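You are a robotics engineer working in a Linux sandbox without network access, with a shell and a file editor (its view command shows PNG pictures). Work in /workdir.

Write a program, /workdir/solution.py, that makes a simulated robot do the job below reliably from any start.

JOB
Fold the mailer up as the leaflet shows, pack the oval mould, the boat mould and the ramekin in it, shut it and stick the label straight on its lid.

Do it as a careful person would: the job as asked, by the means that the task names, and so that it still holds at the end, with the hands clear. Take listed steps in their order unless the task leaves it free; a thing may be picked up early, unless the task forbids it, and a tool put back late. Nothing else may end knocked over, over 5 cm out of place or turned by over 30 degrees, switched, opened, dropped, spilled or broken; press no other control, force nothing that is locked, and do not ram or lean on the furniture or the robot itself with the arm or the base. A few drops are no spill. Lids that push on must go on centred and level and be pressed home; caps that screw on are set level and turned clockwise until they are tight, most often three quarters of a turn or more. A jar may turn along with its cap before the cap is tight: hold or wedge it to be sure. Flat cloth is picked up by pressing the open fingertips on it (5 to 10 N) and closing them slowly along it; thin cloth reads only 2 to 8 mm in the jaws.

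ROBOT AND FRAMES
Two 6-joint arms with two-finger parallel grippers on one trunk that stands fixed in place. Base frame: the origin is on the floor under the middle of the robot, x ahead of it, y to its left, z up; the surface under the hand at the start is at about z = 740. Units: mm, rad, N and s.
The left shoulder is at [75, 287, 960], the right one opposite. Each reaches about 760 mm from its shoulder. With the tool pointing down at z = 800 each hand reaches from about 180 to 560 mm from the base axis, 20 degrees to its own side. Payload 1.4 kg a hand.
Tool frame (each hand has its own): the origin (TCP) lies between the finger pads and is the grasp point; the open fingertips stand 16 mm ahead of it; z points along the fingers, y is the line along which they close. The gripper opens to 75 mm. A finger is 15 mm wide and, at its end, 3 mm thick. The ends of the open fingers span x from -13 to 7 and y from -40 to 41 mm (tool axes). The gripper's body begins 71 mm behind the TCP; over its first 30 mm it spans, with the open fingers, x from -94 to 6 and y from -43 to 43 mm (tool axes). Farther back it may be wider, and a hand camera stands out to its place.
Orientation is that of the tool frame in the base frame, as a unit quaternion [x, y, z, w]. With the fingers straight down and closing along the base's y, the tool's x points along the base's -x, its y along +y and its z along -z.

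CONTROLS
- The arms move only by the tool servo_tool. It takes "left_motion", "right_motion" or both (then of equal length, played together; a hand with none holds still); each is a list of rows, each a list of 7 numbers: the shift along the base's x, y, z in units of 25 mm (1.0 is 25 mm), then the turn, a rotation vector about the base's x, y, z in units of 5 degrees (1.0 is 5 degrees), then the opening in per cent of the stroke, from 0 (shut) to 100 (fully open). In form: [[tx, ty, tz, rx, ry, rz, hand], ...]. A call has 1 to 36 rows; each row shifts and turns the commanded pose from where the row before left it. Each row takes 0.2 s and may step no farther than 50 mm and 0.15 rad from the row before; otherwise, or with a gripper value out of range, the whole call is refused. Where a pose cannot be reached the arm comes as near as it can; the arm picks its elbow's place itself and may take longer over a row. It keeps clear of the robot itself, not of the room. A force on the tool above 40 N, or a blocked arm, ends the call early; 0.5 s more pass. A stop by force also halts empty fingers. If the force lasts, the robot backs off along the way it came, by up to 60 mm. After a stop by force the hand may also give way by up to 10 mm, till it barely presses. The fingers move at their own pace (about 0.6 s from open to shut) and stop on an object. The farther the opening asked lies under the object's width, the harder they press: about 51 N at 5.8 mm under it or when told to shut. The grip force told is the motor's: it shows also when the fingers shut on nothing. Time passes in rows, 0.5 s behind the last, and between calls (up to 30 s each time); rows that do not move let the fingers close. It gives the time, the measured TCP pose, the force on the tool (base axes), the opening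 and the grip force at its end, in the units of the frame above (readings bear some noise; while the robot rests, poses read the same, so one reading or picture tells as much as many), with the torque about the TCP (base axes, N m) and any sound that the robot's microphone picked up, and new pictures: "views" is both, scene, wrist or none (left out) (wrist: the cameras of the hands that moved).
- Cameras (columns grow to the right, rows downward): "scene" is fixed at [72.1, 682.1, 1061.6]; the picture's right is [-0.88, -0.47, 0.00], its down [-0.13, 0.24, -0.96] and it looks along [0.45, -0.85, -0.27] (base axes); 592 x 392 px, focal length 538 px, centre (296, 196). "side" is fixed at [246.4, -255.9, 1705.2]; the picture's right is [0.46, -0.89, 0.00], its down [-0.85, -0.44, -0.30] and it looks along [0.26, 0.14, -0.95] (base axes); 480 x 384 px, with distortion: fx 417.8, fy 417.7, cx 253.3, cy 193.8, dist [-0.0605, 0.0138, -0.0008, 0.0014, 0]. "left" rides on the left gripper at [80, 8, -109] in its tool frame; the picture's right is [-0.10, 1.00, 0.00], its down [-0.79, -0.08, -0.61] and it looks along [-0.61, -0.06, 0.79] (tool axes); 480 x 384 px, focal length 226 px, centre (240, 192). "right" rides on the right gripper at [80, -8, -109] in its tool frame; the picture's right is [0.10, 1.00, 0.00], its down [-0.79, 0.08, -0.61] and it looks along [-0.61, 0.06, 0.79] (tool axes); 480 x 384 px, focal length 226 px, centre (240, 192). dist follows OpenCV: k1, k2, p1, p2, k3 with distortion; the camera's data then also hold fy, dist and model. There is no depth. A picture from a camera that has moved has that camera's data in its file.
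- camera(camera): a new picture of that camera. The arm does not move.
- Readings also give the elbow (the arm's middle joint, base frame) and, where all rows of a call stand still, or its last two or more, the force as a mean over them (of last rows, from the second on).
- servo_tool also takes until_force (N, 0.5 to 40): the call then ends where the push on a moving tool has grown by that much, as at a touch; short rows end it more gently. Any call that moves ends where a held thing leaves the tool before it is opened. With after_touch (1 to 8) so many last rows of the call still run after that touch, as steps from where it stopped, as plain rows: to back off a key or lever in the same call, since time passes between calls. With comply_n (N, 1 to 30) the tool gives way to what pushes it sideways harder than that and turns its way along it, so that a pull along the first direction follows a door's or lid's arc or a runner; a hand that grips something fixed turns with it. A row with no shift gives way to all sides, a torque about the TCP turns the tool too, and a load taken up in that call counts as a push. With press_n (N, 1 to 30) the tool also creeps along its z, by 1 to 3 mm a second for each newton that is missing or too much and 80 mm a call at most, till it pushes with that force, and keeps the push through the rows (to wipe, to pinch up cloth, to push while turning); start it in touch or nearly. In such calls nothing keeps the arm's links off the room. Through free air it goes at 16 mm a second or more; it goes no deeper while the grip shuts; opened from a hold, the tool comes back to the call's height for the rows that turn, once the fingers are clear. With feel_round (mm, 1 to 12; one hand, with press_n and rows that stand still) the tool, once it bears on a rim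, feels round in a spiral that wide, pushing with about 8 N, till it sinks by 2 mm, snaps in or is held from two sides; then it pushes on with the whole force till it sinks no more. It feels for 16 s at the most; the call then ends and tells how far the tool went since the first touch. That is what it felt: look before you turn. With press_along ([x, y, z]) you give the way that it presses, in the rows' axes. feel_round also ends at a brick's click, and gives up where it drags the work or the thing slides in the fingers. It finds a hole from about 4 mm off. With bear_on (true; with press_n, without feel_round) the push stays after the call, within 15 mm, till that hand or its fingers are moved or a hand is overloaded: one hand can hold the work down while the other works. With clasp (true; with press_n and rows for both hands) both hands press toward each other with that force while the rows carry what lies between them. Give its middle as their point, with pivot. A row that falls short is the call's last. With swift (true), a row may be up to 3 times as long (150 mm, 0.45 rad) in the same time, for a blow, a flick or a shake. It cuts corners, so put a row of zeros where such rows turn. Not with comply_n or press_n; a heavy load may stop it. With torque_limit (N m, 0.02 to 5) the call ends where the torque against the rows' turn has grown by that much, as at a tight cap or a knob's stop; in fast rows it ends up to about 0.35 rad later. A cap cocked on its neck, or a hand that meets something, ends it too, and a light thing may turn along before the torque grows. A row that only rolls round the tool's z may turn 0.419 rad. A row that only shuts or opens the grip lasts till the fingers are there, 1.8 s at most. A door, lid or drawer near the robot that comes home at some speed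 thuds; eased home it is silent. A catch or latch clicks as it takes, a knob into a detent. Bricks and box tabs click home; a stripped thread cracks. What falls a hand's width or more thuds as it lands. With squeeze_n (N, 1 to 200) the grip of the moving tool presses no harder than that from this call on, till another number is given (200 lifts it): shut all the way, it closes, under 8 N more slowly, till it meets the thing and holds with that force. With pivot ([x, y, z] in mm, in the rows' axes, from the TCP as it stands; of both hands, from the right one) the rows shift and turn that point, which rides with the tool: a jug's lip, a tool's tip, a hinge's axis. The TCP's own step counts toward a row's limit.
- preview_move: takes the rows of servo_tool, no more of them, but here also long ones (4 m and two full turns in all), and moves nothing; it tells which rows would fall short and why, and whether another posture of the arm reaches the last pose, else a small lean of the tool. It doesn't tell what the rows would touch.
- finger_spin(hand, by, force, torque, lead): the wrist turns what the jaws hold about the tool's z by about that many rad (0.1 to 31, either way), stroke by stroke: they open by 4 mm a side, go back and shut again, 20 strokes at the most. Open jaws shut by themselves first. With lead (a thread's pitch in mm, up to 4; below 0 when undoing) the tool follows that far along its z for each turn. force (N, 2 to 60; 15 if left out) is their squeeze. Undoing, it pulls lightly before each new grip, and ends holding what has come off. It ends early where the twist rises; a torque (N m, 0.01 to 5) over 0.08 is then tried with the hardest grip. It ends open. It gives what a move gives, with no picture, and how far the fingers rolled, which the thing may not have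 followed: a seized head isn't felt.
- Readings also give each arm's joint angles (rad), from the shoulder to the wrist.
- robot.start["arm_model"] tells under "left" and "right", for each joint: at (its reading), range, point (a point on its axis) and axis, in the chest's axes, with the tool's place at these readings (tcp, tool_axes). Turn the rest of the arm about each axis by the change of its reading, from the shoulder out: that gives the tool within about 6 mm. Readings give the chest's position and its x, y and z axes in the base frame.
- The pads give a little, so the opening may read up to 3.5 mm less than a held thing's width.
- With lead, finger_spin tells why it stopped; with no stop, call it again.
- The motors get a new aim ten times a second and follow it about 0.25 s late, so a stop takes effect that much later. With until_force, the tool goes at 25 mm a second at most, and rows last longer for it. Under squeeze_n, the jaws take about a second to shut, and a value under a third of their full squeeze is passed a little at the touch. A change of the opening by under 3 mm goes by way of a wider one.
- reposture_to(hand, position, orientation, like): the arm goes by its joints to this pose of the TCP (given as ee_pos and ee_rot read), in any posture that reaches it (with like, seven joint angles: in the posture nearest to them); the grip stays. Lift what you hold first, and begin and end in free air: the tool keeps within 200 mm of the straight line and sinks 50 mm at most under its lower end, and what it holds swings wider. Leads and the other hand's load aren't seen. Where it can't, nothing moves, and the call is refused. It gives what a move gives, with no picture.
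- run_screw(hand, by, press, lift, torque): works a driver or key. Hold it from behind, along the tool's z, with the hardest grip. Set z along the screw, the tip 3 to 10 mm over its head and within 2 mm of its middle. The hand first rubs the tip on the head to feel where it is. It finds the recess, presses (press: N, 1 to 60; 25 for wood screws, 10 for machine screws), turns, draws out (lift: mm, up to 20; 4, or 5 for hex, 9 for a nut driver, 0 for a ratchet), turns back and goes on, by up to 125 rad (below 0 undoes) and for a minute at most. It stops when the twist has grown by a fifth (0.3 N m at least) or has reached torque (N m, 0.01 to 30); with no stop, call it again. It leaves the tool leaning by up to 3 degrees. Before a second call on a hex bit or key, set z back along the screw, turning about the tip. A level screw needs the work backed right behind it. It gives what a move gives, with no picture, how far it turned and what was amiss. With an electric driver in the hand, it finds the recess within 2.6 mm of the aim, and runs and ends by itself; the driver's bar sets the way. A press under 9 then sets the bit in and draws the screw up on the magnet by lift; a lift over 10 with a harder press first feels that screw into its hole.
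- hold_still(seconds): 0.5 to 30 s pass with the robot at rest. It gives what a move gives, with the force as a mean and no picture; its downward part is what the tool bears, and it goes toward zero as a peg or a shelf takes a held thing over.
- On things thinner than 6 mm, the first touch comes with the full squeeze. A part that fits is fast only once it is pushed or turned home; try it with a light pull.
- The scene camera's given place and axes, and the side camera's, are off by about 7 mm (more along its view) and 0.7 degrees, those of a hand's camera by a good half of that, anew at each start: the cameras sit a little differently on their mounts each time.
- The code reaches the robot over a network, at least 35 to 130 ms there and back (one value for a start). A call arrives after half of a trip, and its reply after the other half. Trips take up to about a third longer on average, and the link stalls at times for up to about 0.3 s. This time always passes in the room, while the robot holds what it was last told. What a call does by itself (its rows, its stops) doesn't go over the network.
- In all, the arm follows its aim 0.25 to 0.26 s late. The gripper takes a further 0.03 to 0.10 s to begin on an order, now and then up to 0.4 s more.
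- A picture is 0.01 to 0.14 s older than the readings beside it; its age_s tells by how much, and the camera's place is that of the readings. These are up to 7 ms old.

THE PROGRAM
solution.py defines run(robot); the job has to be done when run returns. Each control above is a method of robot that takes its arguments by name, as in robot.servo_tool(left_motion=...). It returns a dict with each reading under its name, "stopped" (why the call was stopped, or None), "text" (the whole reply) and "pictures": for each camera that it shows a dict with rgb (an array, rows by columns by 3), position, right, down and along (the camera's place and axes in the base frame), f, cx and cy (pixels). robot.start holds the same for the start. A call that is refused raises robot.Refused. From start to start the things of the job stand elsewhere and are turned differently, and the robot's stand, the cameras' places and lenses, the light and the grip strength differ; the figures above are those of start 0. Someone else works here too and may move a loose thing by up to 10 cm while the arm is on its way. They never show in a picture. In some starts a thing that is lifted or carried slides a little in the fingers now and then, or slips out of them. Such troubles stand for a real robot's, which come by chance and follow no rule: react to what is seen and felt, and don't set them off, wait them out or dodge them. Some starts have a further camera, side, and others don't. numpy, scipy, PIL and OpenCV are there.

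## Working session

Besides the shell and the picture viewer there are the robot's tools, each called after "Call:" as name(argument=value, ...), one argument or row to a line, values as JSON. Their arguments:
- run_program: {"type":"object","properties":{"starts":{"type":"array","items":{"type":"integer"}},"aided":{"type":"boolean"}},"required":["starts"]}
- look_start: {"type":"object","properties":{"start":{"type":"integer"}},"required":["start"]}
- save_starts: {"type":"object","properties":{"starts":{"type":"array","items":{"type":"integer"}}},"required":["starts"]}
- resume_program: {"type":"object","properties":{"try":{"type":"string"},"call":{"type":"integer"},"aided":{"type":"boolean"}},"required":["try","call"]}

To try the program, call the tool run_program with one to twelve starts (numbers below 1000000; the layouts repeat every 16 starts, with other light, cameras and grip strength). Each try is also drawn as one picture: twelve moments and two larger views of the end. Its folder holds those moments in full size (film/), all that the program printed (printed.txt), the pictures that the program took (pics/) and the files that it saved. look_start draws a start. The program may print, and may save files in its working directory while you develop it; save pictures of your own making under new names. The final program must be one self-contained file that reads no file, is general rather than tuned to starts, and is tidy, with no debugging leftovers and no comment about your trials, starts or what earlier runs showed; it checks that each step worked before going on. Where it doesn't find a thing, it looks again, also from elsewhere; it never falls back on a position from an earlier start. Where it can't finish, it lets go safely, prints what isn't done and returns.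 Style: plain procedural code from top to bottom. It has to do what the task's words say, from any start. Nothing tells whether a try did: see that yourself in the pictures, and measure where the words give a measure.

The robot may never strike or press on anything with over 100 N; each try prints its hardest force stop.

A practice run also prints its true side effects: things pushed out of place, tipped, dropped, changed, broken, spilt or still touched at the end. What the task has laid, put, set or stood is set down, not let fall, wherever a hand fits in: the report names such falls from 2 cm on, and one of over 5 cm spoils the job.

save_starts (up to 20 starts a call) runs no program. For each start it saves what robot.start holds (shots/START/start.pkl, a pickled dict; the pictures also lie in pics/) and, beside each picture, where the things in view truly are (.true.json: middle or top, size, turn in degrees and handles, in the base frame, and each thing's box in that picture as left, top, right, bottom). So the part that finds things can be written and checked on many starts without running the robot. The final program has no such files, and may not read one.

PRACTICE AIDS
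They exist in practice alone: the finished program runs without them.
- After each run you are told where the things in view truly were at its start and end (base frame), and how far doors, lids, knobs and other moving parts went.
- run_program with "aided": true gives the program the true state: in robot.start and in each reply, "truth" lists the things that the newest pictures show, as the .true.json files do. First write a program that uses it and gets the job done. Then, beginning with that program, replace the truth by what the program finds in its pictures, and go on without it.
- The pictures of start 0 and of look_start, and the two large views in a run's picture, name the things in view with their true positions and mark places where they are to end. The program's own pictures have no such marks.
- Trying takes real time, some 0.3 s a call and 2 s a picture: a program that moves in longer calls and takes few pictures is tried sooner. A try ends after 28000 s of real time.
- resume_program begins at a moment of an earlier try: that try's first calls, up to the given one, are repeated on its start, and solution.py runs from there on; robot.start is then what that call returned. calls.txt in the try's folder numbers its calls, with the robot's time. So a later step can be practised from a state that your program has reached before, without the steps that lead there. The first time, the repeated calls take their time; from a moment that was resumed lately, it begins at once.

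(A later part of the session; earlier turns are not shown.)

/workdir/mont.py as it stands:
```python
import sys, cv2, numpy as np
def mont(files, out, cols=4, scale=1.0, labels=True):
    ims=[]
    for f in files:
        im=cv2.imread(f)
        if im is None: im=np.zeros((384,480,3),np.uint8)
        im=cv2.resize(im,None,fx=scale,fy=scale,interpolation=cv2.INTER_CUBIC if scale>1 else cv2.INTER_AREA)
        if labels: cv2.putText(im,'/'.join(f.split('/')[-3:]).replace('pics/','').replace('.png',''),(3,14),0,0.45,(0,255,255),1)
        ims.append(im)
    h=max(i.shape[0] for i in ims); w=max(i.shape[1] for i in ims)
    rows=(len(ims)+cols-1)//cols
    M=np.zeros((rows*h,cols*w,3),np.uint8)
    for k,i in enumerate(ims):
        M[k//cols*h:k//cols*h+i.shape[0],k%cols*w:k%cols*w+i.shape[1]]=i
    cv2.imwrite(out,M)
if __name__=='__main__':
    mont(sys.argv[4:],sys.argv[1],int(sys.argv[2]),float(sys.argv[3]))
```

View /tmp/a.png

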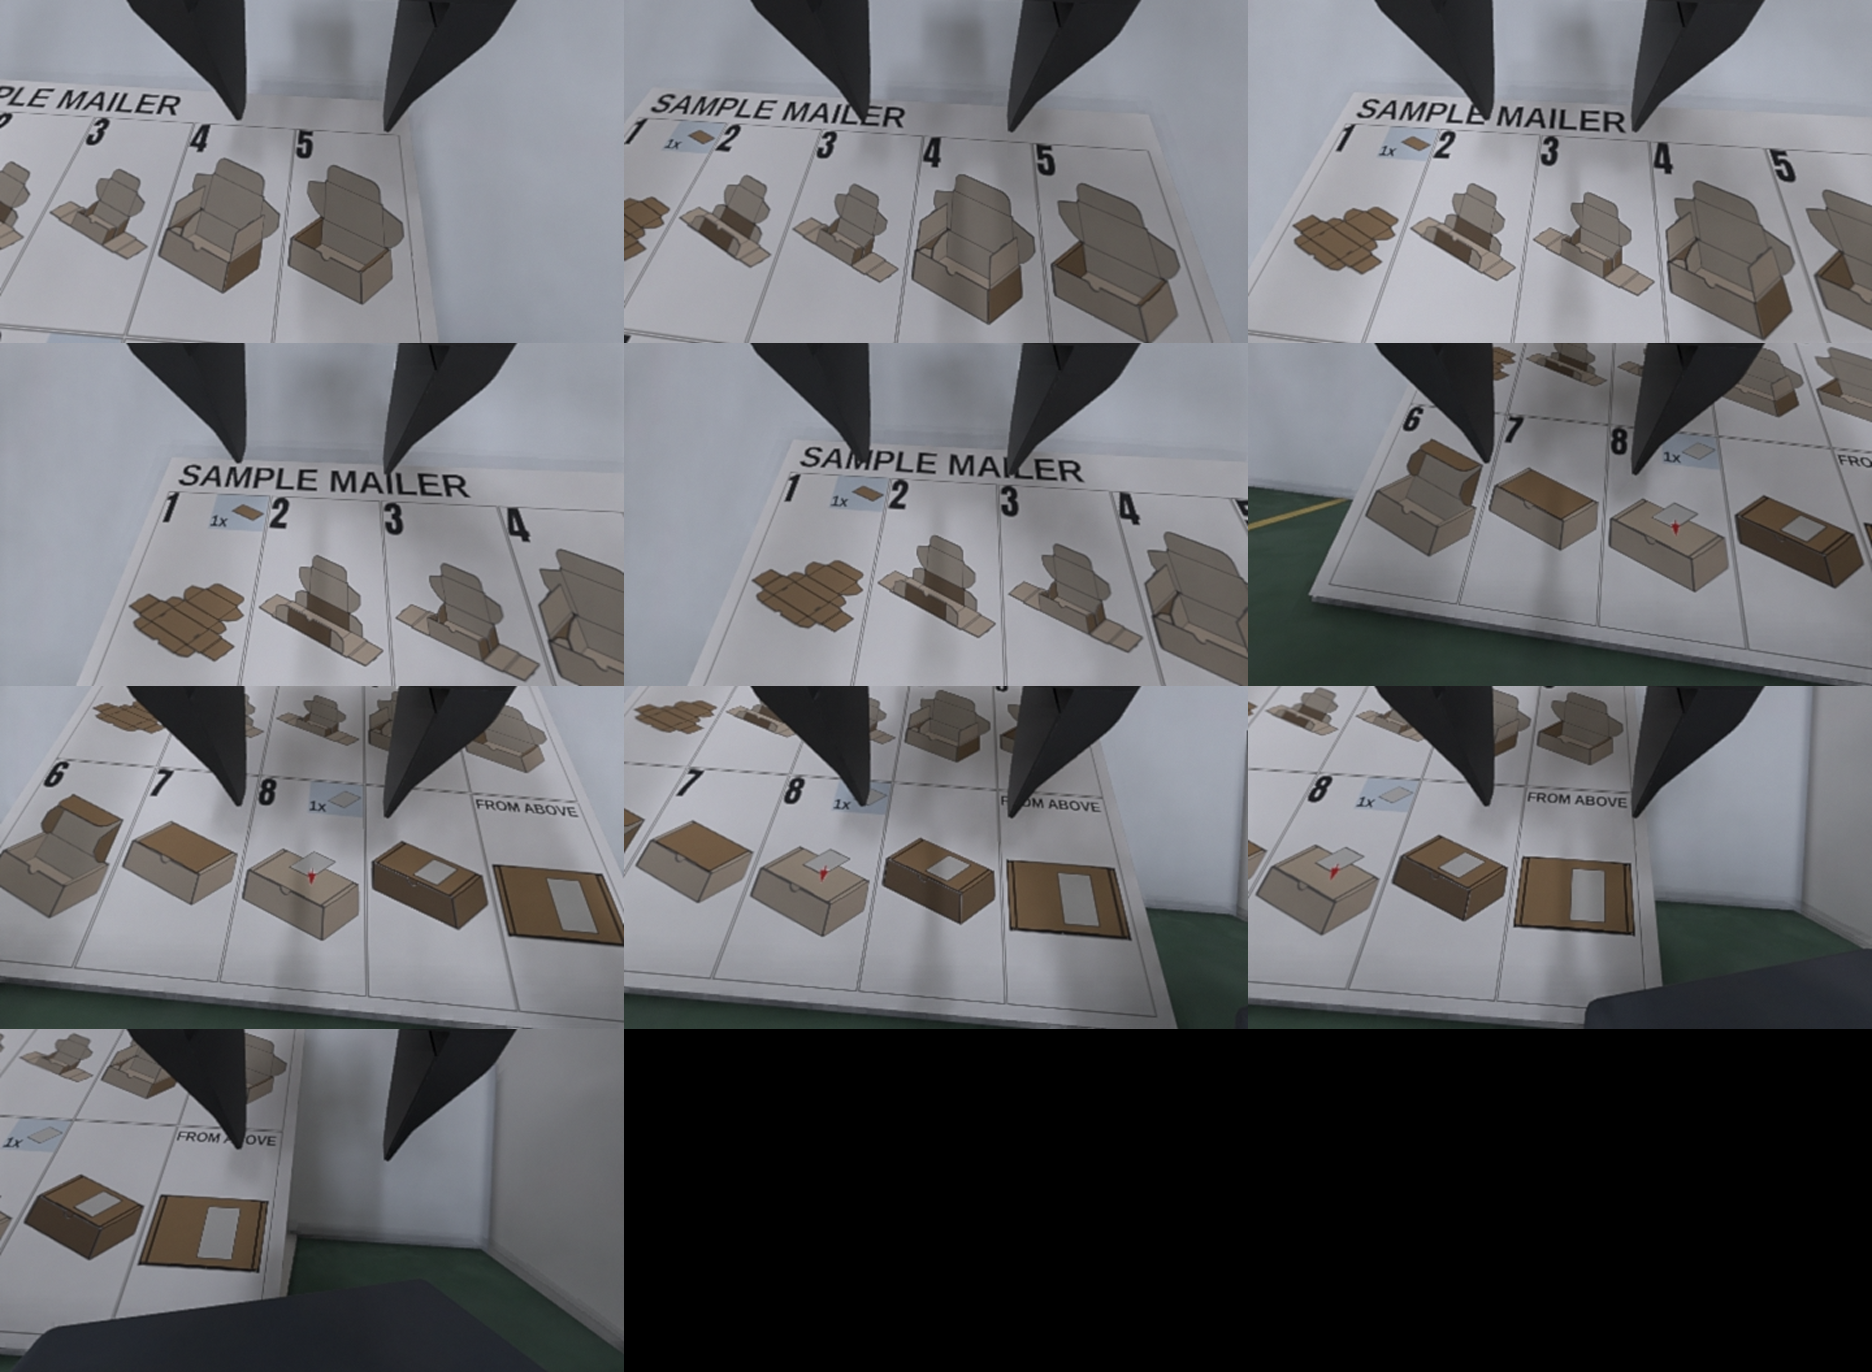

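```bash
cd /workdir; pip list 2>/dev/null | head -40; which gcc g++ cc
cat > kin.py <<'E'
import numpy as np, pickle
from scipy.spatial.transform import Rotation as Rot
if __name__=='__main__':
    for s in (0,1,5,11):
        d=pickle.load(open(f'/workdir/shots/{s}/start.pkl','rb'))
        for h in ('left','right'):
            m=d['arm_model'][h]
            P=np.array(m['point']);A=np.array(m['axis']);q=np.array(m['at']);t=np.array(m['tcp']);R=np.array(m['tool_axes']).T
            q0=np.array([0,0,0,np.pi/2,0,np.pi/2,0])
            for j in range(7):
                if j==2: continue
                r=Rot.from_rotvec(A[j]/np.linalg.norm(A[j])*(q0[j]-q[j])).as_matrix()
                P[j+1:]=(P[j+1:]-P[j])@r.T+P[j]; A[j+1:]=A[j+1:]@r.T; t=r@(t-P[j])+P[j]; R=r@R
            print(s,h,P.round(1).tolist(),t.round(1),'\n   ',A.round(3).tolist(),R.round(3).tolist())
            c=d['pictures'][h];Rt=Rot.from_quat(d[h+'_ee_rot']).as_matrix()
            print('    cam',(Rt.T@(c['position']-d[h+'_ee_pos'])).round(1),(Rt.T@c['right']).round(3),(Rt.T@c['down']).round(3),(Rt.T@c['along']).round(3),c['f'],c['cx'],c['cy'],c.get('dist'))
E
python3 kin.py; python3 -c "
import pickle
for s in range(16):
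    d=pickle.load(open(f'/workdir/shots/{s}/start.pkl','rb'))
    print(s,[(c,p['f'],p['rgb'].shape[:2],'dist' in p) for c,p in d['pictures'].items()])
"
```

```text
0 left [[60.0, 300.0, -40.9], [80.1, 300.0, 0.0], [80.1, 300.0, 0.0], [80.0, 300.0, 264.0], [325.0, 300.0, 324.0], [399.0, 300.0, 363.5], [434.3, 300.0, 323.9]] [565.3 300.  279.9] 
    [[0.0, 0.0, -1.0], [0.0, 1.0, 0.0], [0.0, 0.0, 0.0], [0.0, 1.0, 0.0], [0.0, 1.0, 0.0], [0.0, 0.0, 1.0], [-1.0, 0.0, 0.0]] [[-0.0, 0.0, 1.0], [-0.0, 1.0, -0.0], [-1.0, -0.0, -0.0]]
    cam [  80.     7.7 -108.2] [-0.096  0.995  0.002] [-0.786 -0.075 -0.614] [-0.611 -0.06   0.79 ] 225.7 240.0 192.0 None
0 right [[60.0, -300.0, -40.9], [80.0, -300.0, 0.0], [80.0, -300.0, 0.0], [80.0, -300.0, 264.0], [325.0, -300.0, 324.0], [399.0, -300.0, 363.4], [434.3, -300.0, 323.9]] [ 565.3 -299.9  280. ] 
    [[0.0, 0.0, 1.0], [-0.0, 1.0, 0.0], [0.0, 0.0, 0.0], [-0.0, 1.0, 0.0], [-0.0, 1.0, 0.0], [0.0, -0.0, -1.0], [1.0, 0.0, 0.0]] [[0.0, -0.0, 1.0], [0.0, 1.0, 0.0], [-1.0, -0.0, 0.0]]
    cam [  80.    -7.7 -109.7] [0.1   0.995 0.002] [-0.786  0.08  -0.613] [-0.611  0.06   0.79 ] 225.7 240.0 192.0 None
1 left [[60.0, 300.0, -40.9], [80.0, 299.9, 0.0], [80.0, 299.9, 0.0], [80.0, 300.0, 264.0], [325.0, 300.0, 324.0], [399.0, 300.1, 363.5], [434.3, 300.0, 324.0]] [565.3 300.  280. ] 
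    [[0.0, 0.0, -1.0], [0.0, 1.0, 0.0], [0.0, 0.0, 0.0], [0.0, 1.0, 0.0], [0.0, 1.0, 0.0], [0.0, 0.0, 1.0], [-1.0, -0.0, 0.0]] [[-0.0, 0.0, 1.0], [-0.0, 1.0, 0.0], [-1.0, -0.0, -0.0]]
    cam [  80.1    8.3 -108.1] [-0.098  0.995  0.002] [-0.788 -0.076 -0.611] [-0.608 -0.061  0.792] 225.7 240.0 192.0 None
1 right [[60.0, -300.0, -40.9], [80.0, -299.9, 0.0], [80.0, -299.9, 0.0], [80.0, -300.0, 264.0], [325.0, -300.0, 324.0], [399.0, -299.9, 363.5], [434.3, -300.0, 324.0]] [ 565.3 -300.   280.1] 
    [[0.0, 0.0, 1.0], [-0.0, 1.0, 0.0], [0.0, 0.0, 0.0], [-0.0, 1.0, -0.0], [-0.0, 1.0, -0.0], [-0.0, -0.0, -1.0], [1.0, 0.0, -0.0]] [[-0.0, -0.0, 1.0], [-0.0, 1.0, 0.0], [-1.0, -0.0, -0.0]]
    cam [  80.1   -8.3 -110.1] [ 0.097  0.995 -0.001] [-0.788  0.076 -0.611] [-0.608  0.06   0.792] 225.7 240.0 192.0 None
5 left [[60.0, 300.0, -40.9], [80.0, 300.0, 0.0], [80.0, 300.0, 0.0], [80.0, 300.0, 264.0], [325.0, 300.0, 324.0], [399.0, 299.9, 363.5], [434.4, 300.0, 324.0]] [565.3 300.  279.9] 
    [[0.0, 0.0, -1.0], [0.0, 1.0, 0.0], [0.0, 0.0, 0.0], [0.0, 1.0, -0.0], [0.0, 1.0, -0.0], [0.0, 0.0, 1.0], [-1.0, 0.0, 0.0]] [[-0.0, 0.0, 1.0], [-0.0, 1.0, -0.0], [-1.0, -0.0, -0.0]]
    cam [  79.9    8.3 -108.4] [-0.097  0.995  0.002] [-0.787 -0.076 -0.613] [-0.61  -0.061  0.79 ] 225.7 240.0 192.0 None
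5 right [[60.0, -300.0, -40.9], [80.0, -300.0, 0.0], [80.0, -300.0, 0.0], [80.0, -300.0, 264.0], [325.0, -300.0, 324.1], [399.1, -300.0, 363.5], [434.3, -300.0, 324.0]] [ 565.3 -299.9  280. ] 
    [[0.0, 0.0, 1.0], [-0.0, 1.0, 0.0], [0.0, 0.0, 0.0], [-0.0, 1.0, 0.0], [-0.0, 1.0, 0.0], [0.0, 0.0, -1.0], [1.0, 0.0, 0.0]] [[0.0, -0.0, 1.0], [-0.0, 1.0, 0.0], [-1.0, -0.0, 0.0]]
    cam [  80.3   -7.9 -109.9] [0.097 0.995 0.002] [-0.786  0.078 -0.613] [-0.61   0.058  0.79 ] 225.7 240.0 192.0 None
11 left [[60.0, 300.0, -40.9], [80.0, 299.9, 0.0], [80.0, 299.9, 0.0], [80.0, 300.0, 264.0], [324.9, 299.9, 324.0], [398.9, 300.0, 363.6], [434.2, 300.0, 324.1]] [565.2 300.  280.1] 
    [[0.0, 0.0, -1.0], [0.0, 1.0, 0.0], [0.0, 0.0, 0.0], [0.0, 1.0, -0.0], [0.0, 1.0, -0.0], [-0.0, -0.0, 1.0], [-1.0, 0.0, -0.0]] [[0.0, 0.0, 1.0], [-0.0, 1.0, -0.0], [-1.0, -0.0, 0.0]]
    cam [  79.8    8.3 -108.4] [-0.099  0.995  0.   ] [-0.788 -0.078 -0.611] [-0.608 -0.061  0.791] 225.7 240.0 192.0 None
11 right [[60.0, -300.0, -40.9], [80.0, -300.0, 0.0], [80.0, -300.0, 0.0], [80.0, -300.0, 264.0], [325.0, -299.9, 324.0], [399.0, -300.0, 363.5], [434.3, -300.0, 324.0]] [ 565.3 -299.9  280.1] 
    [[0.0, 0.0, 1.0], [-0.0, 1.0, 0.0], [0.0, 0.0, 0.0], [-0.0, 1.0, 0.0], [-0.0, 1.0, 0.0], [0.0, 0.0, -1.0], [1.0, 0.0, 0.0]] [[0.0, -0.0, 1.0], [0.0, 1.0, 0.0], [-1.0, 0.0, 0.0]]
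    cam [  80.4   -7.7 -109.7] [0.097 0.995 0.001] [-0.787  0.077 -0.612] [-0.609  0.058  0.791] 225.7 240.0 192.0 None
0 [('scene', 538.5, (392, 592), False), ('right', 225.7, (384, 480), False), ('left', 225.7, (384, 480), False), ('side', 417.8, (384, 480), True)]
1 [('scene', 433.8, (392, 592), False), ('right', 225.7, (384, 480), False), ('left', 225.7, (384, 480), False), ('side', 402.7, (384, 480), True)]
2 [('scene', 538.5, (392, 592), False), ('right', 225.7, (384, 480), False), ('left', 225.7, (384, 480), False), ('side', 364.6, (384, 480), True)]
3 [('scene', 524.3, (392, 592), False), ('right', 225.7, (384, 480), False), ('left', 225.7, (384, 480), False), ('side', 322.8, (384, 480), True)]
4 [('scene', 538.5, (392, 592), False), ('right', 225.7, (384, 480), False), ('left', 225.7, (384, 480), False), ('side', 459.4, (384, 480), True)]
5 [('scene', 538.5, (392, 592), False), ('right', 225.7, (384, 480), False), ('left', 225.7, (384, 480), False), ('side', 373.9, (384, 480), True)]
6 [('scene', 538.5, (392, 592), False), ('right', 225.7, (384, 480), False), ('left', 225.7, (384, 480), False), ('side', 326.9, (384, 480), True)]
7 [('scene', 538.5, (392, 592), False), ('right', 225.7, (384, 480), False), ('left', 225.7, (384, 480), False), ('side', 439.3, (384, 480), True)]
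8 [('scene', 538.5, (392, 592), False), ('right', 225.7, (384, 480), False), ('left', 225.7, (384, 480), False), ('side', 459.0, (384, 480), True)]
9 [('scene', 538.5, (392, 592), False), ('right', 225.7, (384, 480), False), ('left', 225.7, (384, 480), False), ('side', 501.8, (384, 480), True)]
10 [('scene', 521.7, (392, 592), False), ('right', 225.7, (384, 480), False), ('left', 225.7, (384, 480), False), ('side', 406.1, (384, 480), True)]
11 [('scene', 538.5, (392, 592), False), ('right', 225.7, (384, 480), False), ('left', 225.7, (384, 480), False), ('side', 359.9, (384, 480), True)]
12 [('scene', 538.5, (392, 592), False), ('right', 225.7, (384, 480), False), ('left', 225.7, (384, 480), False), ('side', 363.6, (384, 480), True)]
13 [('scene', 538.5, (392, 592), False), ('right', 225.7, (384, 480), False), ('left', 225.7, (384, 480), False), ('side', 410.7, (384, 480), True)]
14 [('scene', 538.5, (392, 592), False), ('right', 225.7, (384, 480), False), ('left', 225.7, (384, 480), False), ('side', 427.5, (384, 480), True)]
15 [('scene', 538.5, (392, 592), False), ('right', 225.7, (384, 480), False), ('left', 225.7, (384, 480), False), ('side', 415.9, (384, 480), True)]which: no gcc in (/usr/local/sbin:/usr/local/bin:/usr/sbin:/usr/bin:/sbin:/bin)
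which: no g++ in (/usr/local/sbin:/usr/local/bin:/usr/sbin:/usr/bin:/sbin:/bin)
which: no cc in (/usr/local/sbin:/usr/local/bin:/usr/sbin:/usr/bin:/sbin:/bin)
```

```bash
cd /workdir; python3 -c "
import importlib
for m in ['matplotlib','numba','mujoco','torch','skimage','sklearn','trimesh','cv2','scipy','numpy']:
    try: print(m, importlib.import_module(m).__version__)
    except Exception as e: print(m,'no')
"
cat > kin.py <<'E'
import numpy as np
from scipy.spatial.transform import Rotation as Rot
SIDE={'left':1,'right':-1}
LO=np.array([-2.583,-1.535,0.035,-1.535,0.035,-2.059]); HI=np.array([3.019,2.059,3.054,1.535,3.106,2.059])
Q0=np.array([0,0,np.pi/2,0,np.pi/2,0])
def rotv(v):
    a=np.sqrt(v[0]*v[0]+v[1]*v[1]+v[2]*v[2])
    if a<1e-12: return np.eye(3)
    x,y,z=v[0]/a,v[1]/a,v[2]/a; K=np.array([[0,-z,y],[z,0,-x],[-y,x,0]])
    return np.eye(3)+np.sin(a)*K+(1-np.cos(a))*K@K
def logr(R): return Rot.from_matrix(R).as_rotvec()
def pose(R,p):
    T=np.eye(4);T[:3,:3]=R;T[:3,3]=p;return T
def inv(T): return pose(T[:3,:3].T,-T[:3,:3].T@T[:3,3])
def fk(h,q):
    s=SIDE[h]
    P=np.array([[60,0,919.],[80,0,960],[80,0,1224],[325,0,1284],[399,0,1284],[434.3,0,1284]])+[0,300*s,0]
    A=np.array([[0,0,-s],[0,1,0],[0,1,0],[0,1,0],[0,0,s],[-s,0,0.]])
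    R=np.eye(3);t=np.zeros(3);Pw=[];Aw=[]
    for j in range(6):
        Pw.append(R@P[j]+t);Aw.append(R@A[j])
        r=rotv(A[j]*(q[j]-Q0[j])); t=t+R@(P[j]-r@P[j]); R=R@r
    T=pose(R@np.array([[0,0,1],[0,1,0],[-1,0,0.]]),R@np.array([565.3,300*s,1240])+t)
    return T,np.array(Pw),np.array(Aw)
def jac(T,P,A): return np.vstack([np.cross(A,T[:3,3]-P).T,A.T])
def ik(h,Tg,q=None,n=60):
    q=np.array([0.5,0.5,1.2,1.0,1.57,0.]) if q is None else np.array(q,float)
    W=np.array([1,1,1,200,200,200.])
    for i in range(n):
        T,P,A=fk(h,q); e=np.r_[Tg[:3,3]-T[:3,3],logr(Tg[:3,:3]@T[:3,:3].T)]*W
        if np.abs(e).max()<0.02: break
        J=jac(T,P,A)*W[:,None]
        d=np.linalg.solve(J.T@J+100*np.eye(6),J.T@e); d*=min(1,0.4/np.abs(d).max())
        q=np.clip(q+d,LO,HI)
    return q,np.linalg.norm(e)
def six(r,h): return np.delete(np.array(r[h+'_joint angles']),2)
def readpose(r,h): return pose(Rot.from_quat(r[h+'_ee_rot']).as_matrix(),r[h+'_ee_pos'])
def campose(c): return pose(np.column_stack([c['right'],c['down'],c['along']]),c['position'])
E
cat > devlog.py <<'E'
import pickle, copy
class Proxy:
    def __init__(s,robot,state=None):
        s._r=robot; s.start=robot.start; s.Refused=robot.Refused; s._f=open('log.pkl','wb'); s.n=0; s.tag=''
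        s._dump('start',{},robot.start)
    def _dump(s,name,kw,r):
        pickle.dump(dict(n=s.n,name=name,kw=kw,r=r,tag=s.tag),s._f); s._f.flush()
    def __getattr__(s,name):
        f=getattr(s._r,name)
        def call(**kw):
            r=f(**kw); s.n+=1; s._dump(name,kw,r); return r
        return call
def load(path):
    out=[]
    with open(path+'/log.pkl','rb') as f:
        while True:
            try: out.append(pickle.load(f))
            except EOFError: return out
E
cat > exp1.py <<'E'
from kin import *
import devlog
def run(robot):
    robot=devlog.Proxy(robot); st=robot.start
    cmd={h:readpose(st,h) for h in SIDE}
    def go(h,T,g=100,views='none',step=30,**k):
        T0=cmd[h]; d=T[:3,3]-T0[:3,3]; rv=logr(T[:3,:3]@T0[:3,:3].T)
        n=int(max(1,np.ceil(np.linalg.norm(d)/step),np.ceil(np.linalg.norm(rv)/0.12)))
        rows=[[float(x) for x in [*(d/n/25),*(np.degrees(rv)/n/5),g]]]*n
        cmd[h]=T.copy(); robot.tag=(h,T.copy())
        return robot.servo_tool(**{h+'_motion':rows},views=views,**k)
    def tool(az,tilt,roll,p):
        R=Rot.from_euler('ZYZ',[az,180-tilt,roll],degrees=True).as_matrix(); return pose(R,p)
    go('left',tool(0,10,0,[300,330,950]))
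    h='right'
    T=tool(35,30,0,[400,-80,820]); go(h,T,0)
    for i in range(3): go(h,T,0)
    for ax in range(3):
        for d in [3]*6+[-3]*12+[3]*6:
            T[ax,3]+=d; go(h,T,0)
    T[2,3]=775;go(h,T,0)
    for i in range(14): T[2,3]-=4; go(h,T,0)
    for i in range(14): T[2,3]+=4; go(h,T,0)
    T[2,3]=720;r=go(h,T,0,until_force=5,step=5); print(r['stopped'])
    go(h,T,0);go(h,T,0)
    T[2,3]+=40; r=go(h,T,0)
    cmd[h]=readpose(r,h)
    rng=np.random.default_rng(0)
    for h in ('right','left'):
        s=SIDE[h]
        for i in range(16):
            while True:
                T=tool(-s*rng.uniform(0,80),rng.uniform(0,50),rng.uniform(-70,70),[0,0,0])
                look=T[:3,:3]@np.array([-0.25,0,0.95]); dist=rng.uniform(90,260)
                T[:3,3]=np.array([450,-25,741])+rng.uniform(-60,60,3)*[1,1,0]-look*dist
                q,e=ik(h,T)
                if e<0.5 and q[2]>0.5 and T[2,3]>810 and abs(q[5])<1.8 and abs(q[3])<1.4 and T[1,3]*s>-100 and T[1,3]*s<220 and T[0,3]>260: break
            go(h,T,rng.choice([0,100]),views='wrist')
        go(h,tool(0,10,0,[300,300*s,980]))
E
cat > mkstub.sh <<'E'
#!/bin/bash
# usage: mkstub.sh module [func]
cat > /workdir/solution.py <<EE
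import sys
sys.path.insert(0,'/workdir')
import $1
def run(robot): $1.${2:-run}(robot)
EE
E
chmod +x mkstub.sh; ./mkstub.sh exp1
```

```text
matplotlib no
numba no
mujoco 3.10.0
torch no
skimage no
sklearn no
trimesh no
cv2 4.12.0
scipy 1.16.1
numpy 2.3.5
```

Call:
run_program(
  starts=[11],
  aided=true,
)

```text
start 11: the program ran to its end; ended at 173 s after 144 calls; force stops 1, the hardest at 40 N; side effects: none; picture: runs/005_start11/film.png
truly, at the start (base frame, mm): mailer middle [427.0, -25.0, 741.0], turned -90.0 degrees; oval mould middle [450.0, -374.0, 749.0], turned -26.0 degrees; mailer inside top [431.0, -25.0, 743.0], turned -90.0 degrees; boat mould middle [470.0, 304.0, 748.0], turned 167.0 degrees; ramekin middle [577.0, 300.0, 751.0], turned 129.0 degrees; label middle [524.0, -355.0, 815.0], turned -90.0 degrees; mailer right front ear middle [348.0, -132.0, 741.0], turned to -0.0 degrees (shut 90.0, open 0.0); mailer left front ear middle [348.0, 83.0, 741.0], turned to -0.0 degrees (shut 90.0, open 0.0); mailer right wall top middle [427.0, -174.0, 741.0], turned to -0.0 degrees (shut 90.0, open 0.0); mailer right outer wall middle [427.0, -142.0, 741.0], turned to -0.0 degrees (shut 90.0, open 0.0); mailer right inner wall middle [427.0, -206.0, 741.0], turned to -0.0 degrees (shut 90.0, open 0.0); mailer left wall top middle [427.0, 125.0, 741.0], turned to -0.0 degrees (shut 90.0, open 0.0); mailer left outer wall middle [427.0, 93.0, 741.0], turned to -0.0 degrees (shut 90.0, open 0.0); mailer left inner wall middle [427.0, 157.0, 741.0], turned to -0.0 degrees (shut 90.0, open 0.0); mailer front wall middle [347.0, -24.0, 741.0], turned to -0.0 degrees (shut 90.0, open 0.0); mailer right back ear middle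 [506.0, -132.0, 741.0], turned to 0.0 degrees (shut 90.0, open 0.0)
truly, at the end (base frame, mm): mailer middle [444.0, -14.0, 742.0], turned -90.0 degrees; oval mould middle [450.0, -374.0, 749.0], turned -26.0 degrees; mailer inside top [448.0, -14.0, 743.0], turned -90.0 degrees; boat mould middle [470.0, 304.0, 748.0], turned 167.0 degrees; ramekin middle [577.0, 300.0, 751.0], turned 129.0 degrees; label middle [524.0, -355.0, 815.0], turned -90.0 degrees; plain silver cup middle [418.0, 400.0, 753.0], turned -128.0 degrees; mailer right inner wall middle [443.0, -195.0, 742.0], turned to -0.0 degrees (shut 90.0, open 0.0); mailer right front ear middle [364.0, -121.0, 742.0], turned to 0.0 degrees (shut 90.0, open 0.0); mailer left inner wall middle [445.0, 167.0, 742.0], turned to -0.0 degrees (shut 90.0, open 0.0); plain silver cup middle [418.0, 475.0, 753.0], turned -141.0 degrees; mailer right wall top middle [443.0, -164.0, 742.0], turned to -0.0 degrees (shut 90.0, open 0.0); fluted gold cup middle [494.0, 400.0, 753.0], turned -128.0 degrees; mailer left front ear middle [365.0, 94.0, 742.0], turned to 0.0 degrees (shut 90.0, open 0.0); mailer left wall top middle [445.0, 136.0, 742.0], turned to -0.0 degrees (shut 90.0, open 0.0); mailer right outer wall middle [443.0, -131.0, 742.0], turned to 0.0 degrees (shut 90.0, open 0.0)
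truly, parts that move: mailer right front ear turns from 90 (shut) to 0 (open) degrees: -0 at the start, -0 to -0 on the way, 0 at the end; mailer left front ear turns from 90 (shut) to 0 (open) degrees: -0 at the start, -0 to -0 on the way, 0 at the end; mailer right wall top turns from 90 (shut) to 0 (open) degrees: -0 at the start, -0 to -0 on the way, -0 at the end; mailer right outer wall turns from 90 (shut) to 0 (open) degrees: -0 at the start, -0 to -0 on the way, 0 at the end; mailer right inner wall turns from 90 (shut) to 0 (open) degrees: -0 at the start, -0 to -0 on the way, -0 at the end; mailer left wall top turns from 90 (shut) to 0 (open) degrees: -0 at the start, -0 to -0 on the way, -0 at the end; mailer left outer wall turns from 90 (shut) to 0 (open) degrees: -0 at the start, -0 to 0.1 on the way, 0.1 at the end; mailer left inner wall turns from 90 (shut) to 0 (open) degrees: -0 at the start, -0 to -0 on the way, -0 at the end
None
```

```bash
cd /workdir; python3 - <<'E'
from kin import *
import devlog
L=devlog.load('runs/005_start11')
np.set_printoptions(precision=1,suppress=True,linewidth=200)
for e in L[2:114]:
    h,T=e['tag'];r=e['r'];M=readpose(r,h); q,_=ik(h,T,six(r,h))
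    if e['n']<30 or e['n']>77: print(e['n'],T[:3,3],M[:3,3]-T[:3,3],np.degrees(six(r,h)-q),r[h+'_ft_force'],r['stopped'] or '')
r=L[5]['r'];print(fk('right',six(r,'right'))[0][:3,3],r['right_ee_pos'])
E
```

```text
2 [400. -80. 820.] [-2.8 -4.3  7.3] [-0.4 -1.1 -0.9  3.2  0.2  1.6] [0.0, -0.8, 2.7] 
3 [400. -80. 820.] [ 4.3 -0.2 10. ] [-0.4 -1.1 -0.8  1.2  0.2  0.8] [-0.3, -0.8, 2.3] 
4 [400. -80. 820.] [ 4.2 -0.2  9.9] [-0.3 -1.1 -0.8  1.2  0.2  0.8] [0.3, 0.2, 2.3] 
5 [400. -80. 820.] [ 4.1 -0.2  9.8] [-0.3 -1.1 -0.8  1.2  0.2  0.8] [0.4, -0.1, 2.5] 
6 [403. -80. 820.] [ 0.8 -0.7  8. ] [-0.2 -1.3 -0.1  0.9  0.3  0.9] [-1.9, -1.5, 2.3] 
7 [406. -80. 820.] [-2.2 -1.7  6.7] [ 0.1 -1.6  0.6  0.7  0.4  1. ] [-2.9, -2.6, 1.7] 
8 [409. -80. 820.] [-5.5 -3.3  2.8] [ 0.1 -1.4  1.3  0.4  0.5  1. ] [-5.2, -3.4, 1.0] 
9 [412. -80. 820.] [-6.9 -2.9  0.5] [ 0.3 -1.2  1.5  0.2  0.6  1. ] [-5.5, -3.5, 1.0] 
10 [415. -80. 820.] [-6.7 -1.9  1.9] [ 0.5 -1.4  1.6 -0.1  0.7  0.8] [-6.2, -2.4, 0.3] 
11 [418. -80. 820.] [-5.9  0.1  3.3] [ 0.6 -1.5  1.5 -0.4  0.8  0.8] [-5.3, -1.9, 1.1] 
12 [415. -80. 820.] [-2.8  0.1  3.4] [ 0.4 -1.   0.8 -0.1  0.7  0.6] [-4.2, -1.7, 1.5] 
13 [412. -80. 820.] [0.2 0.2 3.5] [ 0.2 -0.5  0.1  0.2  0.6  0.4] [-1.5, 0.3, 0.7] 
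14 [409. -80. 820.] [2.7 0.8 3.4] [ 0.1 -0.1 -0.6  0.4  0.5  0.3] [1.1, 1.8, 0.7] 
15 [406. -80. 820.] [ 1.5 -0.6  0.2] [-0.1  0.2 -0.6  0.7  0.4  0.1] [3.3, 1.2, 0.9] 
16 [403. -80. 820.] [ 0.2 -2.9 -3.2] [-0.2  0.7 -0.5  0.8  0.2 -0.1] [4.2, 2.3, -0.2] 
17 [400. -80. 820.] [-0.2 -4.7 -5.6] [-0.4  1.1 -0.5  0.8  0.2 -0.4] [5.3, 2.1, -0.3] 
18 [397. -80. 820.] [-1.6 -4.5 -8.7] [-0.3  1.5 -0.6  0.9  0.  -0.5] [6.0, 2.5, -2.2] 
19 [394. -80. 820.] [ -1.7  -3.4 -10.4] [-0.3  1.9 -0.7  0.8 -0.1 -0.6] [6.1, 2.8, -1.8] 
20 [391. -80. 820.] [-2.6 -3.1 -9.8] [-0.3  1.7 -0.5  0.7 -0.2 -0.6] [5.8, 2.9, -1.2] 
21 [388. -80. 820.] [ -2.   -3.2 -10.6] [-0.3  1.9 -0.6  0.7 -0.3 -0.7] [6.2, 2.3, -1.7] 
22 [385. -80. 820.] [-1.9 -2.7 -9. ] [-0.3  1.7 -0.6  0.7 -0.4 -0.7] [6.6, 2.3, -1.6] 
23 [382. -80. 820.] [-1.2 -3.  -9.2] [-0.3  1.8 -0.8  0.9 -0.5 -0.7] [6.0, 2.7, -1.7] 
24 [385. -80. 820.] [-4.2 -3.1 -9.3] [-0.2  1.4 -0.1  0.7 -0.4 -0.5] [3.3, 1.9, -1.6] 
25 [388. -80. 820.] [-6.6 -3.6 -9.1] [-0.   1.   0.4  0.5 -0.3 -0.3] [0.5, 0.5, -2.2] 
26 [391. -80. 820.] [-9.2 -4.1 -9. ] [ 0.1  0.6  1.1  0.2 -0.2 -0.1] [-1.1, -1.5, -1.3] 
27 [394. -80. 820.] [-10.1  -3.7  -8.2] [ 0.4  0.2  1.5  0.  -0.1  0.1] [-3.1, -1.4, -0.6] 
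28 [397. -80. 820.] [-7.9 -1.  -3.9] [ 0.5 -0.3  1.2 -0.2  0.   0.3] [-3.9, -1.4, -0.7] 
29 [400. -80. 820.] [-7.6 -0.7 -2.2] [ 0.5 -0.7  1.5 -0.5  0.2  0.6] [-5.3, -1.9, -0.4] 
78 [400. -80. 775.] [-1.7 -4.2  4.9] [-0.3 -1.2  0.1  1.8 -0.  -0.7] [-0.2, -0.3, 2.0] 
79 [400. -80. 771.] [ 3.1 -0.8  9.5] [-0.3 -1.5 -0.   0.8 -0.  -0.7] [-0.7, -0.8, 3.0] 
80 [400. -80. 767.] [ 2.8 -0.6  9.3] [-0.3 -1.5 -0.2  1.  -0.  -0.5] [0.0, -0.1, 1.4] 
81 [400. -80. 763.] [ 2.9 -0.1  8.4] [-0.2 -1.3 -0.3  1.  -0.  -0.5] [0.0, -0.1, 3.2] 
82 [400. -80. 759.] [ 4.2  0.9 11. ] [-0.2 -1.6 -0.4  1.1 -0.  -0.5] [-0.4, -0.9, 2.6] 
83 [400. -80. 755.] [ 4.4  1.3 10.3] [-0.2 -1.5 -0.5  1.1 -0.  -0.5] [-0.3, 0.9, 2.3] 
84 [400. -80. 751.] [ 4.4  1.3 10.3] [-0.2 -1.5 -0.5  1.2 -0.  -0.5] [0.3, -0.2, 4.5] 
85 [400. -80. 747.] [ 5.5  1.9 13.8] [-0.2 -2.1 -0.6  1.6 -0.  -0.5] [0.0, -0.5, 4.5] 
86 [400. -80. 743.] [ 6.   2.5 17.5] [-0.2 -2.6 -0.7  2.  -0.  -0.5] [-3.3, -2.5, 13.4] 
87 [400. -80. 739.] [ 7.7  3.4 21.2] [-0.2 -3.1 -0.7  2.1 -0.  -0.5] [-3.6, -3.8, 13.0] 
88 [400. -80. 735.] [ 9.6  4.8 24.8] [-0.2 -3.6 -0.7  1.9 -0.  -0.5] [-4.5, -3.4, 15.4] 
89 [400. -80. 731.] [11.3  6.1 28.4] [-0.2 -4.2 -0.7  2.1 -0.  -0.5] [-7.2, -5.3, 20.6] 
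90 [400. -80. 727.] [14.   7.8 32.3] [-0.  -4.7 -0.7  1.7 -0.  -0.5] [-6.9, -5.0, 20.5] 
91 [400. -80. 723.] [16.8 10.  36. ] [-0.  -5.1 -0.7  1.3 -0.  -0.5] [-9.5, -7.0, 23.8] 
92 [400. -80. 719.] [24.4 14.6 42.3] [-0.2 -5.6 -0.7 -0.4 -0.1 -0.5] [0.2, 0.3, 0.4] stopped in row 1 (right hand): the force on the tool passed its limit at 40 N (the readings are from after the stop); the commanded pose is now the measured one
93 [400. -80. 723.] [24.6 14.1 38.6] [-0.3 -4.8 -0.7 -1.1 -0.2 -0.5] [0.1, -0.3, -1.5] 
94 [400. -80. 727.] [24.3 14.4 34.8] [-0.2 -4.2 -0.7 -1.8 -0.1 -0.5] [1.8, 1.5, -2.4] 
95 [400. -80. 731.] [23.1 14.  31. ] [-0.2 -3.5 -0.7 -2.2 -0.1 -0.5] [1.4, 1.2, -3.1] 
96 [400. -80. 735.] [19.4 11.8 27.4] [-0.2 -3.2 -0.7 -1.4 -0.1 -0.5] [2.2, 1.1, -4.3] 
97 [400. -80. 739.] [17.7  9.9 25.5] [-0.2 -3.  -0.8 -0.9 -0.2 -0.5] [2.0, 1.5, -4.0] 
98 [400. -80. 743.] [17.5 10.4 26. ] [-0.2 -3.1 -0.7 -1.  -0.1 -0.5] [0.9, 1.8, -5.0] 
99 [400. -80. 747.] [17.2 10.6 27.3] [-0.  -3.3 -0.7 -1.  -0.1 -0.5] [2.2, 1.3, -4.0] 
100 [400. -80. 751.] [16.3  9.5 26.3] [-0.2 -3.2 -0.6 -0.9 -0.2 -0.5] [1.6, 0.6, -3.3] 
101 [400. -80. 755.] [15.   8.9 24.3] [-0.2 -3.  -0.5 -0.8 -0.1 -0.5] [0.7, -0.4, -4.2] 
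102 [400. -80. 759.] [14.9  8.2 24.1] [-0.2 -3.  -0.4 -1.  -0.2 -0.5] [0.6, 0.6, -4.5] 
103 [400. -80. 763.] [13.4  7.1 21.6] [-0.3 -2.7 -0.3 -0.9 -0.2 -0.5] [-0.4, 0.5, -4.1] 
104 [400. -80. 767.] [13.4  7.5 21. ] [-0.2 -2.5 -0.5 -0.9 -0.2 -0.5] [-0.1, -0.4, -4.9] 
105 [400. -80. 771.] [15.1  7.9 21.6] [-0.3 -2.3 -1.  -0.8 -0.2 -0.5] [-1.0, -0.4, -3.8] 
106 [400. -80. 775.] [14.2  7.7 21.7] [-0.2 -2.4 -0.9 -0.7 -0.2 -0.5] [-0.2, -0.5, -3.2] 
107 [400. -80. 720.] [24.1 14.3 51.9] [-0.2 -7.2 -1.   1.4 -0.1 -0.5] [1.8, -0.2, 3.9] 
108 [400. -80. 720.] [24.9 14.3 52.1] [-0.2 -7.2 -1.   1.4 -0.1 -0.5] [-0.1, 0.7, 3.7] 
109 [400. -80. 720.] [24.8 14.2 51.9] [-0.2 -7.1 -1.   1.4 -0.1 -0.5] [1.1, -1.4, 2.9] 
110 [400. -80. 760.] [19.7 11.7 31.4] [-0.2 -3.8 -0.6 -1.7 -0.1 -0.5] [1.1, 0.5, -3.0] 
111 [484.7 -12.2 824.4] [ 4.9  5.  16.8] [-0.2 -1.7 -0.6 -0.4 -1.   2.1] [-7.7, -5.5, -1.1] 
112 [ 326.2 -106.6  814.7] [-1.9 -1.2 -1. ] [-0.6  0.3 -2.3  4.7 -1.9 -2.3] [3.7, 2.9, -1.6] 
113 [435.5 -49.8 845.6] [10.9  4.4 19.7] [ 0.5 -2.2 -0.4 -1.4  2.5  2. ] [-6.0, -1.4, -0.5] 
[403.8 -80.1 829.9] [404.1, -80.2, 829.8]
```

```bash
cd /workdir; python3 - <<'E'
import devlog,cv2,numpy as np
L=devlog.load('runs/005_start11')
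ims=[cv2.cvtColor(p['rgb'],cv2.COLOR_RGB2BGR) for e in L[1:] for c,p in e['r'].get('pictures',{}).items()]
print(len(ims), [e['r']['stopped'] for e in L[110:] if e['r']['stopped']])
ims=ims[::2][:16]
cv2.imwrite('/tmp/a.png',np.vstack([np.hstack(ims[i:i+4]) for i in range(0,16,4)]))
print([ (t['name'],t['centre']) for t in L[120]['r']['truth']])
E
```

```text
32 []Traceback (most recent call last):
  File "<stdin>", line 7, in <module>
KeyError: 'centre'
```

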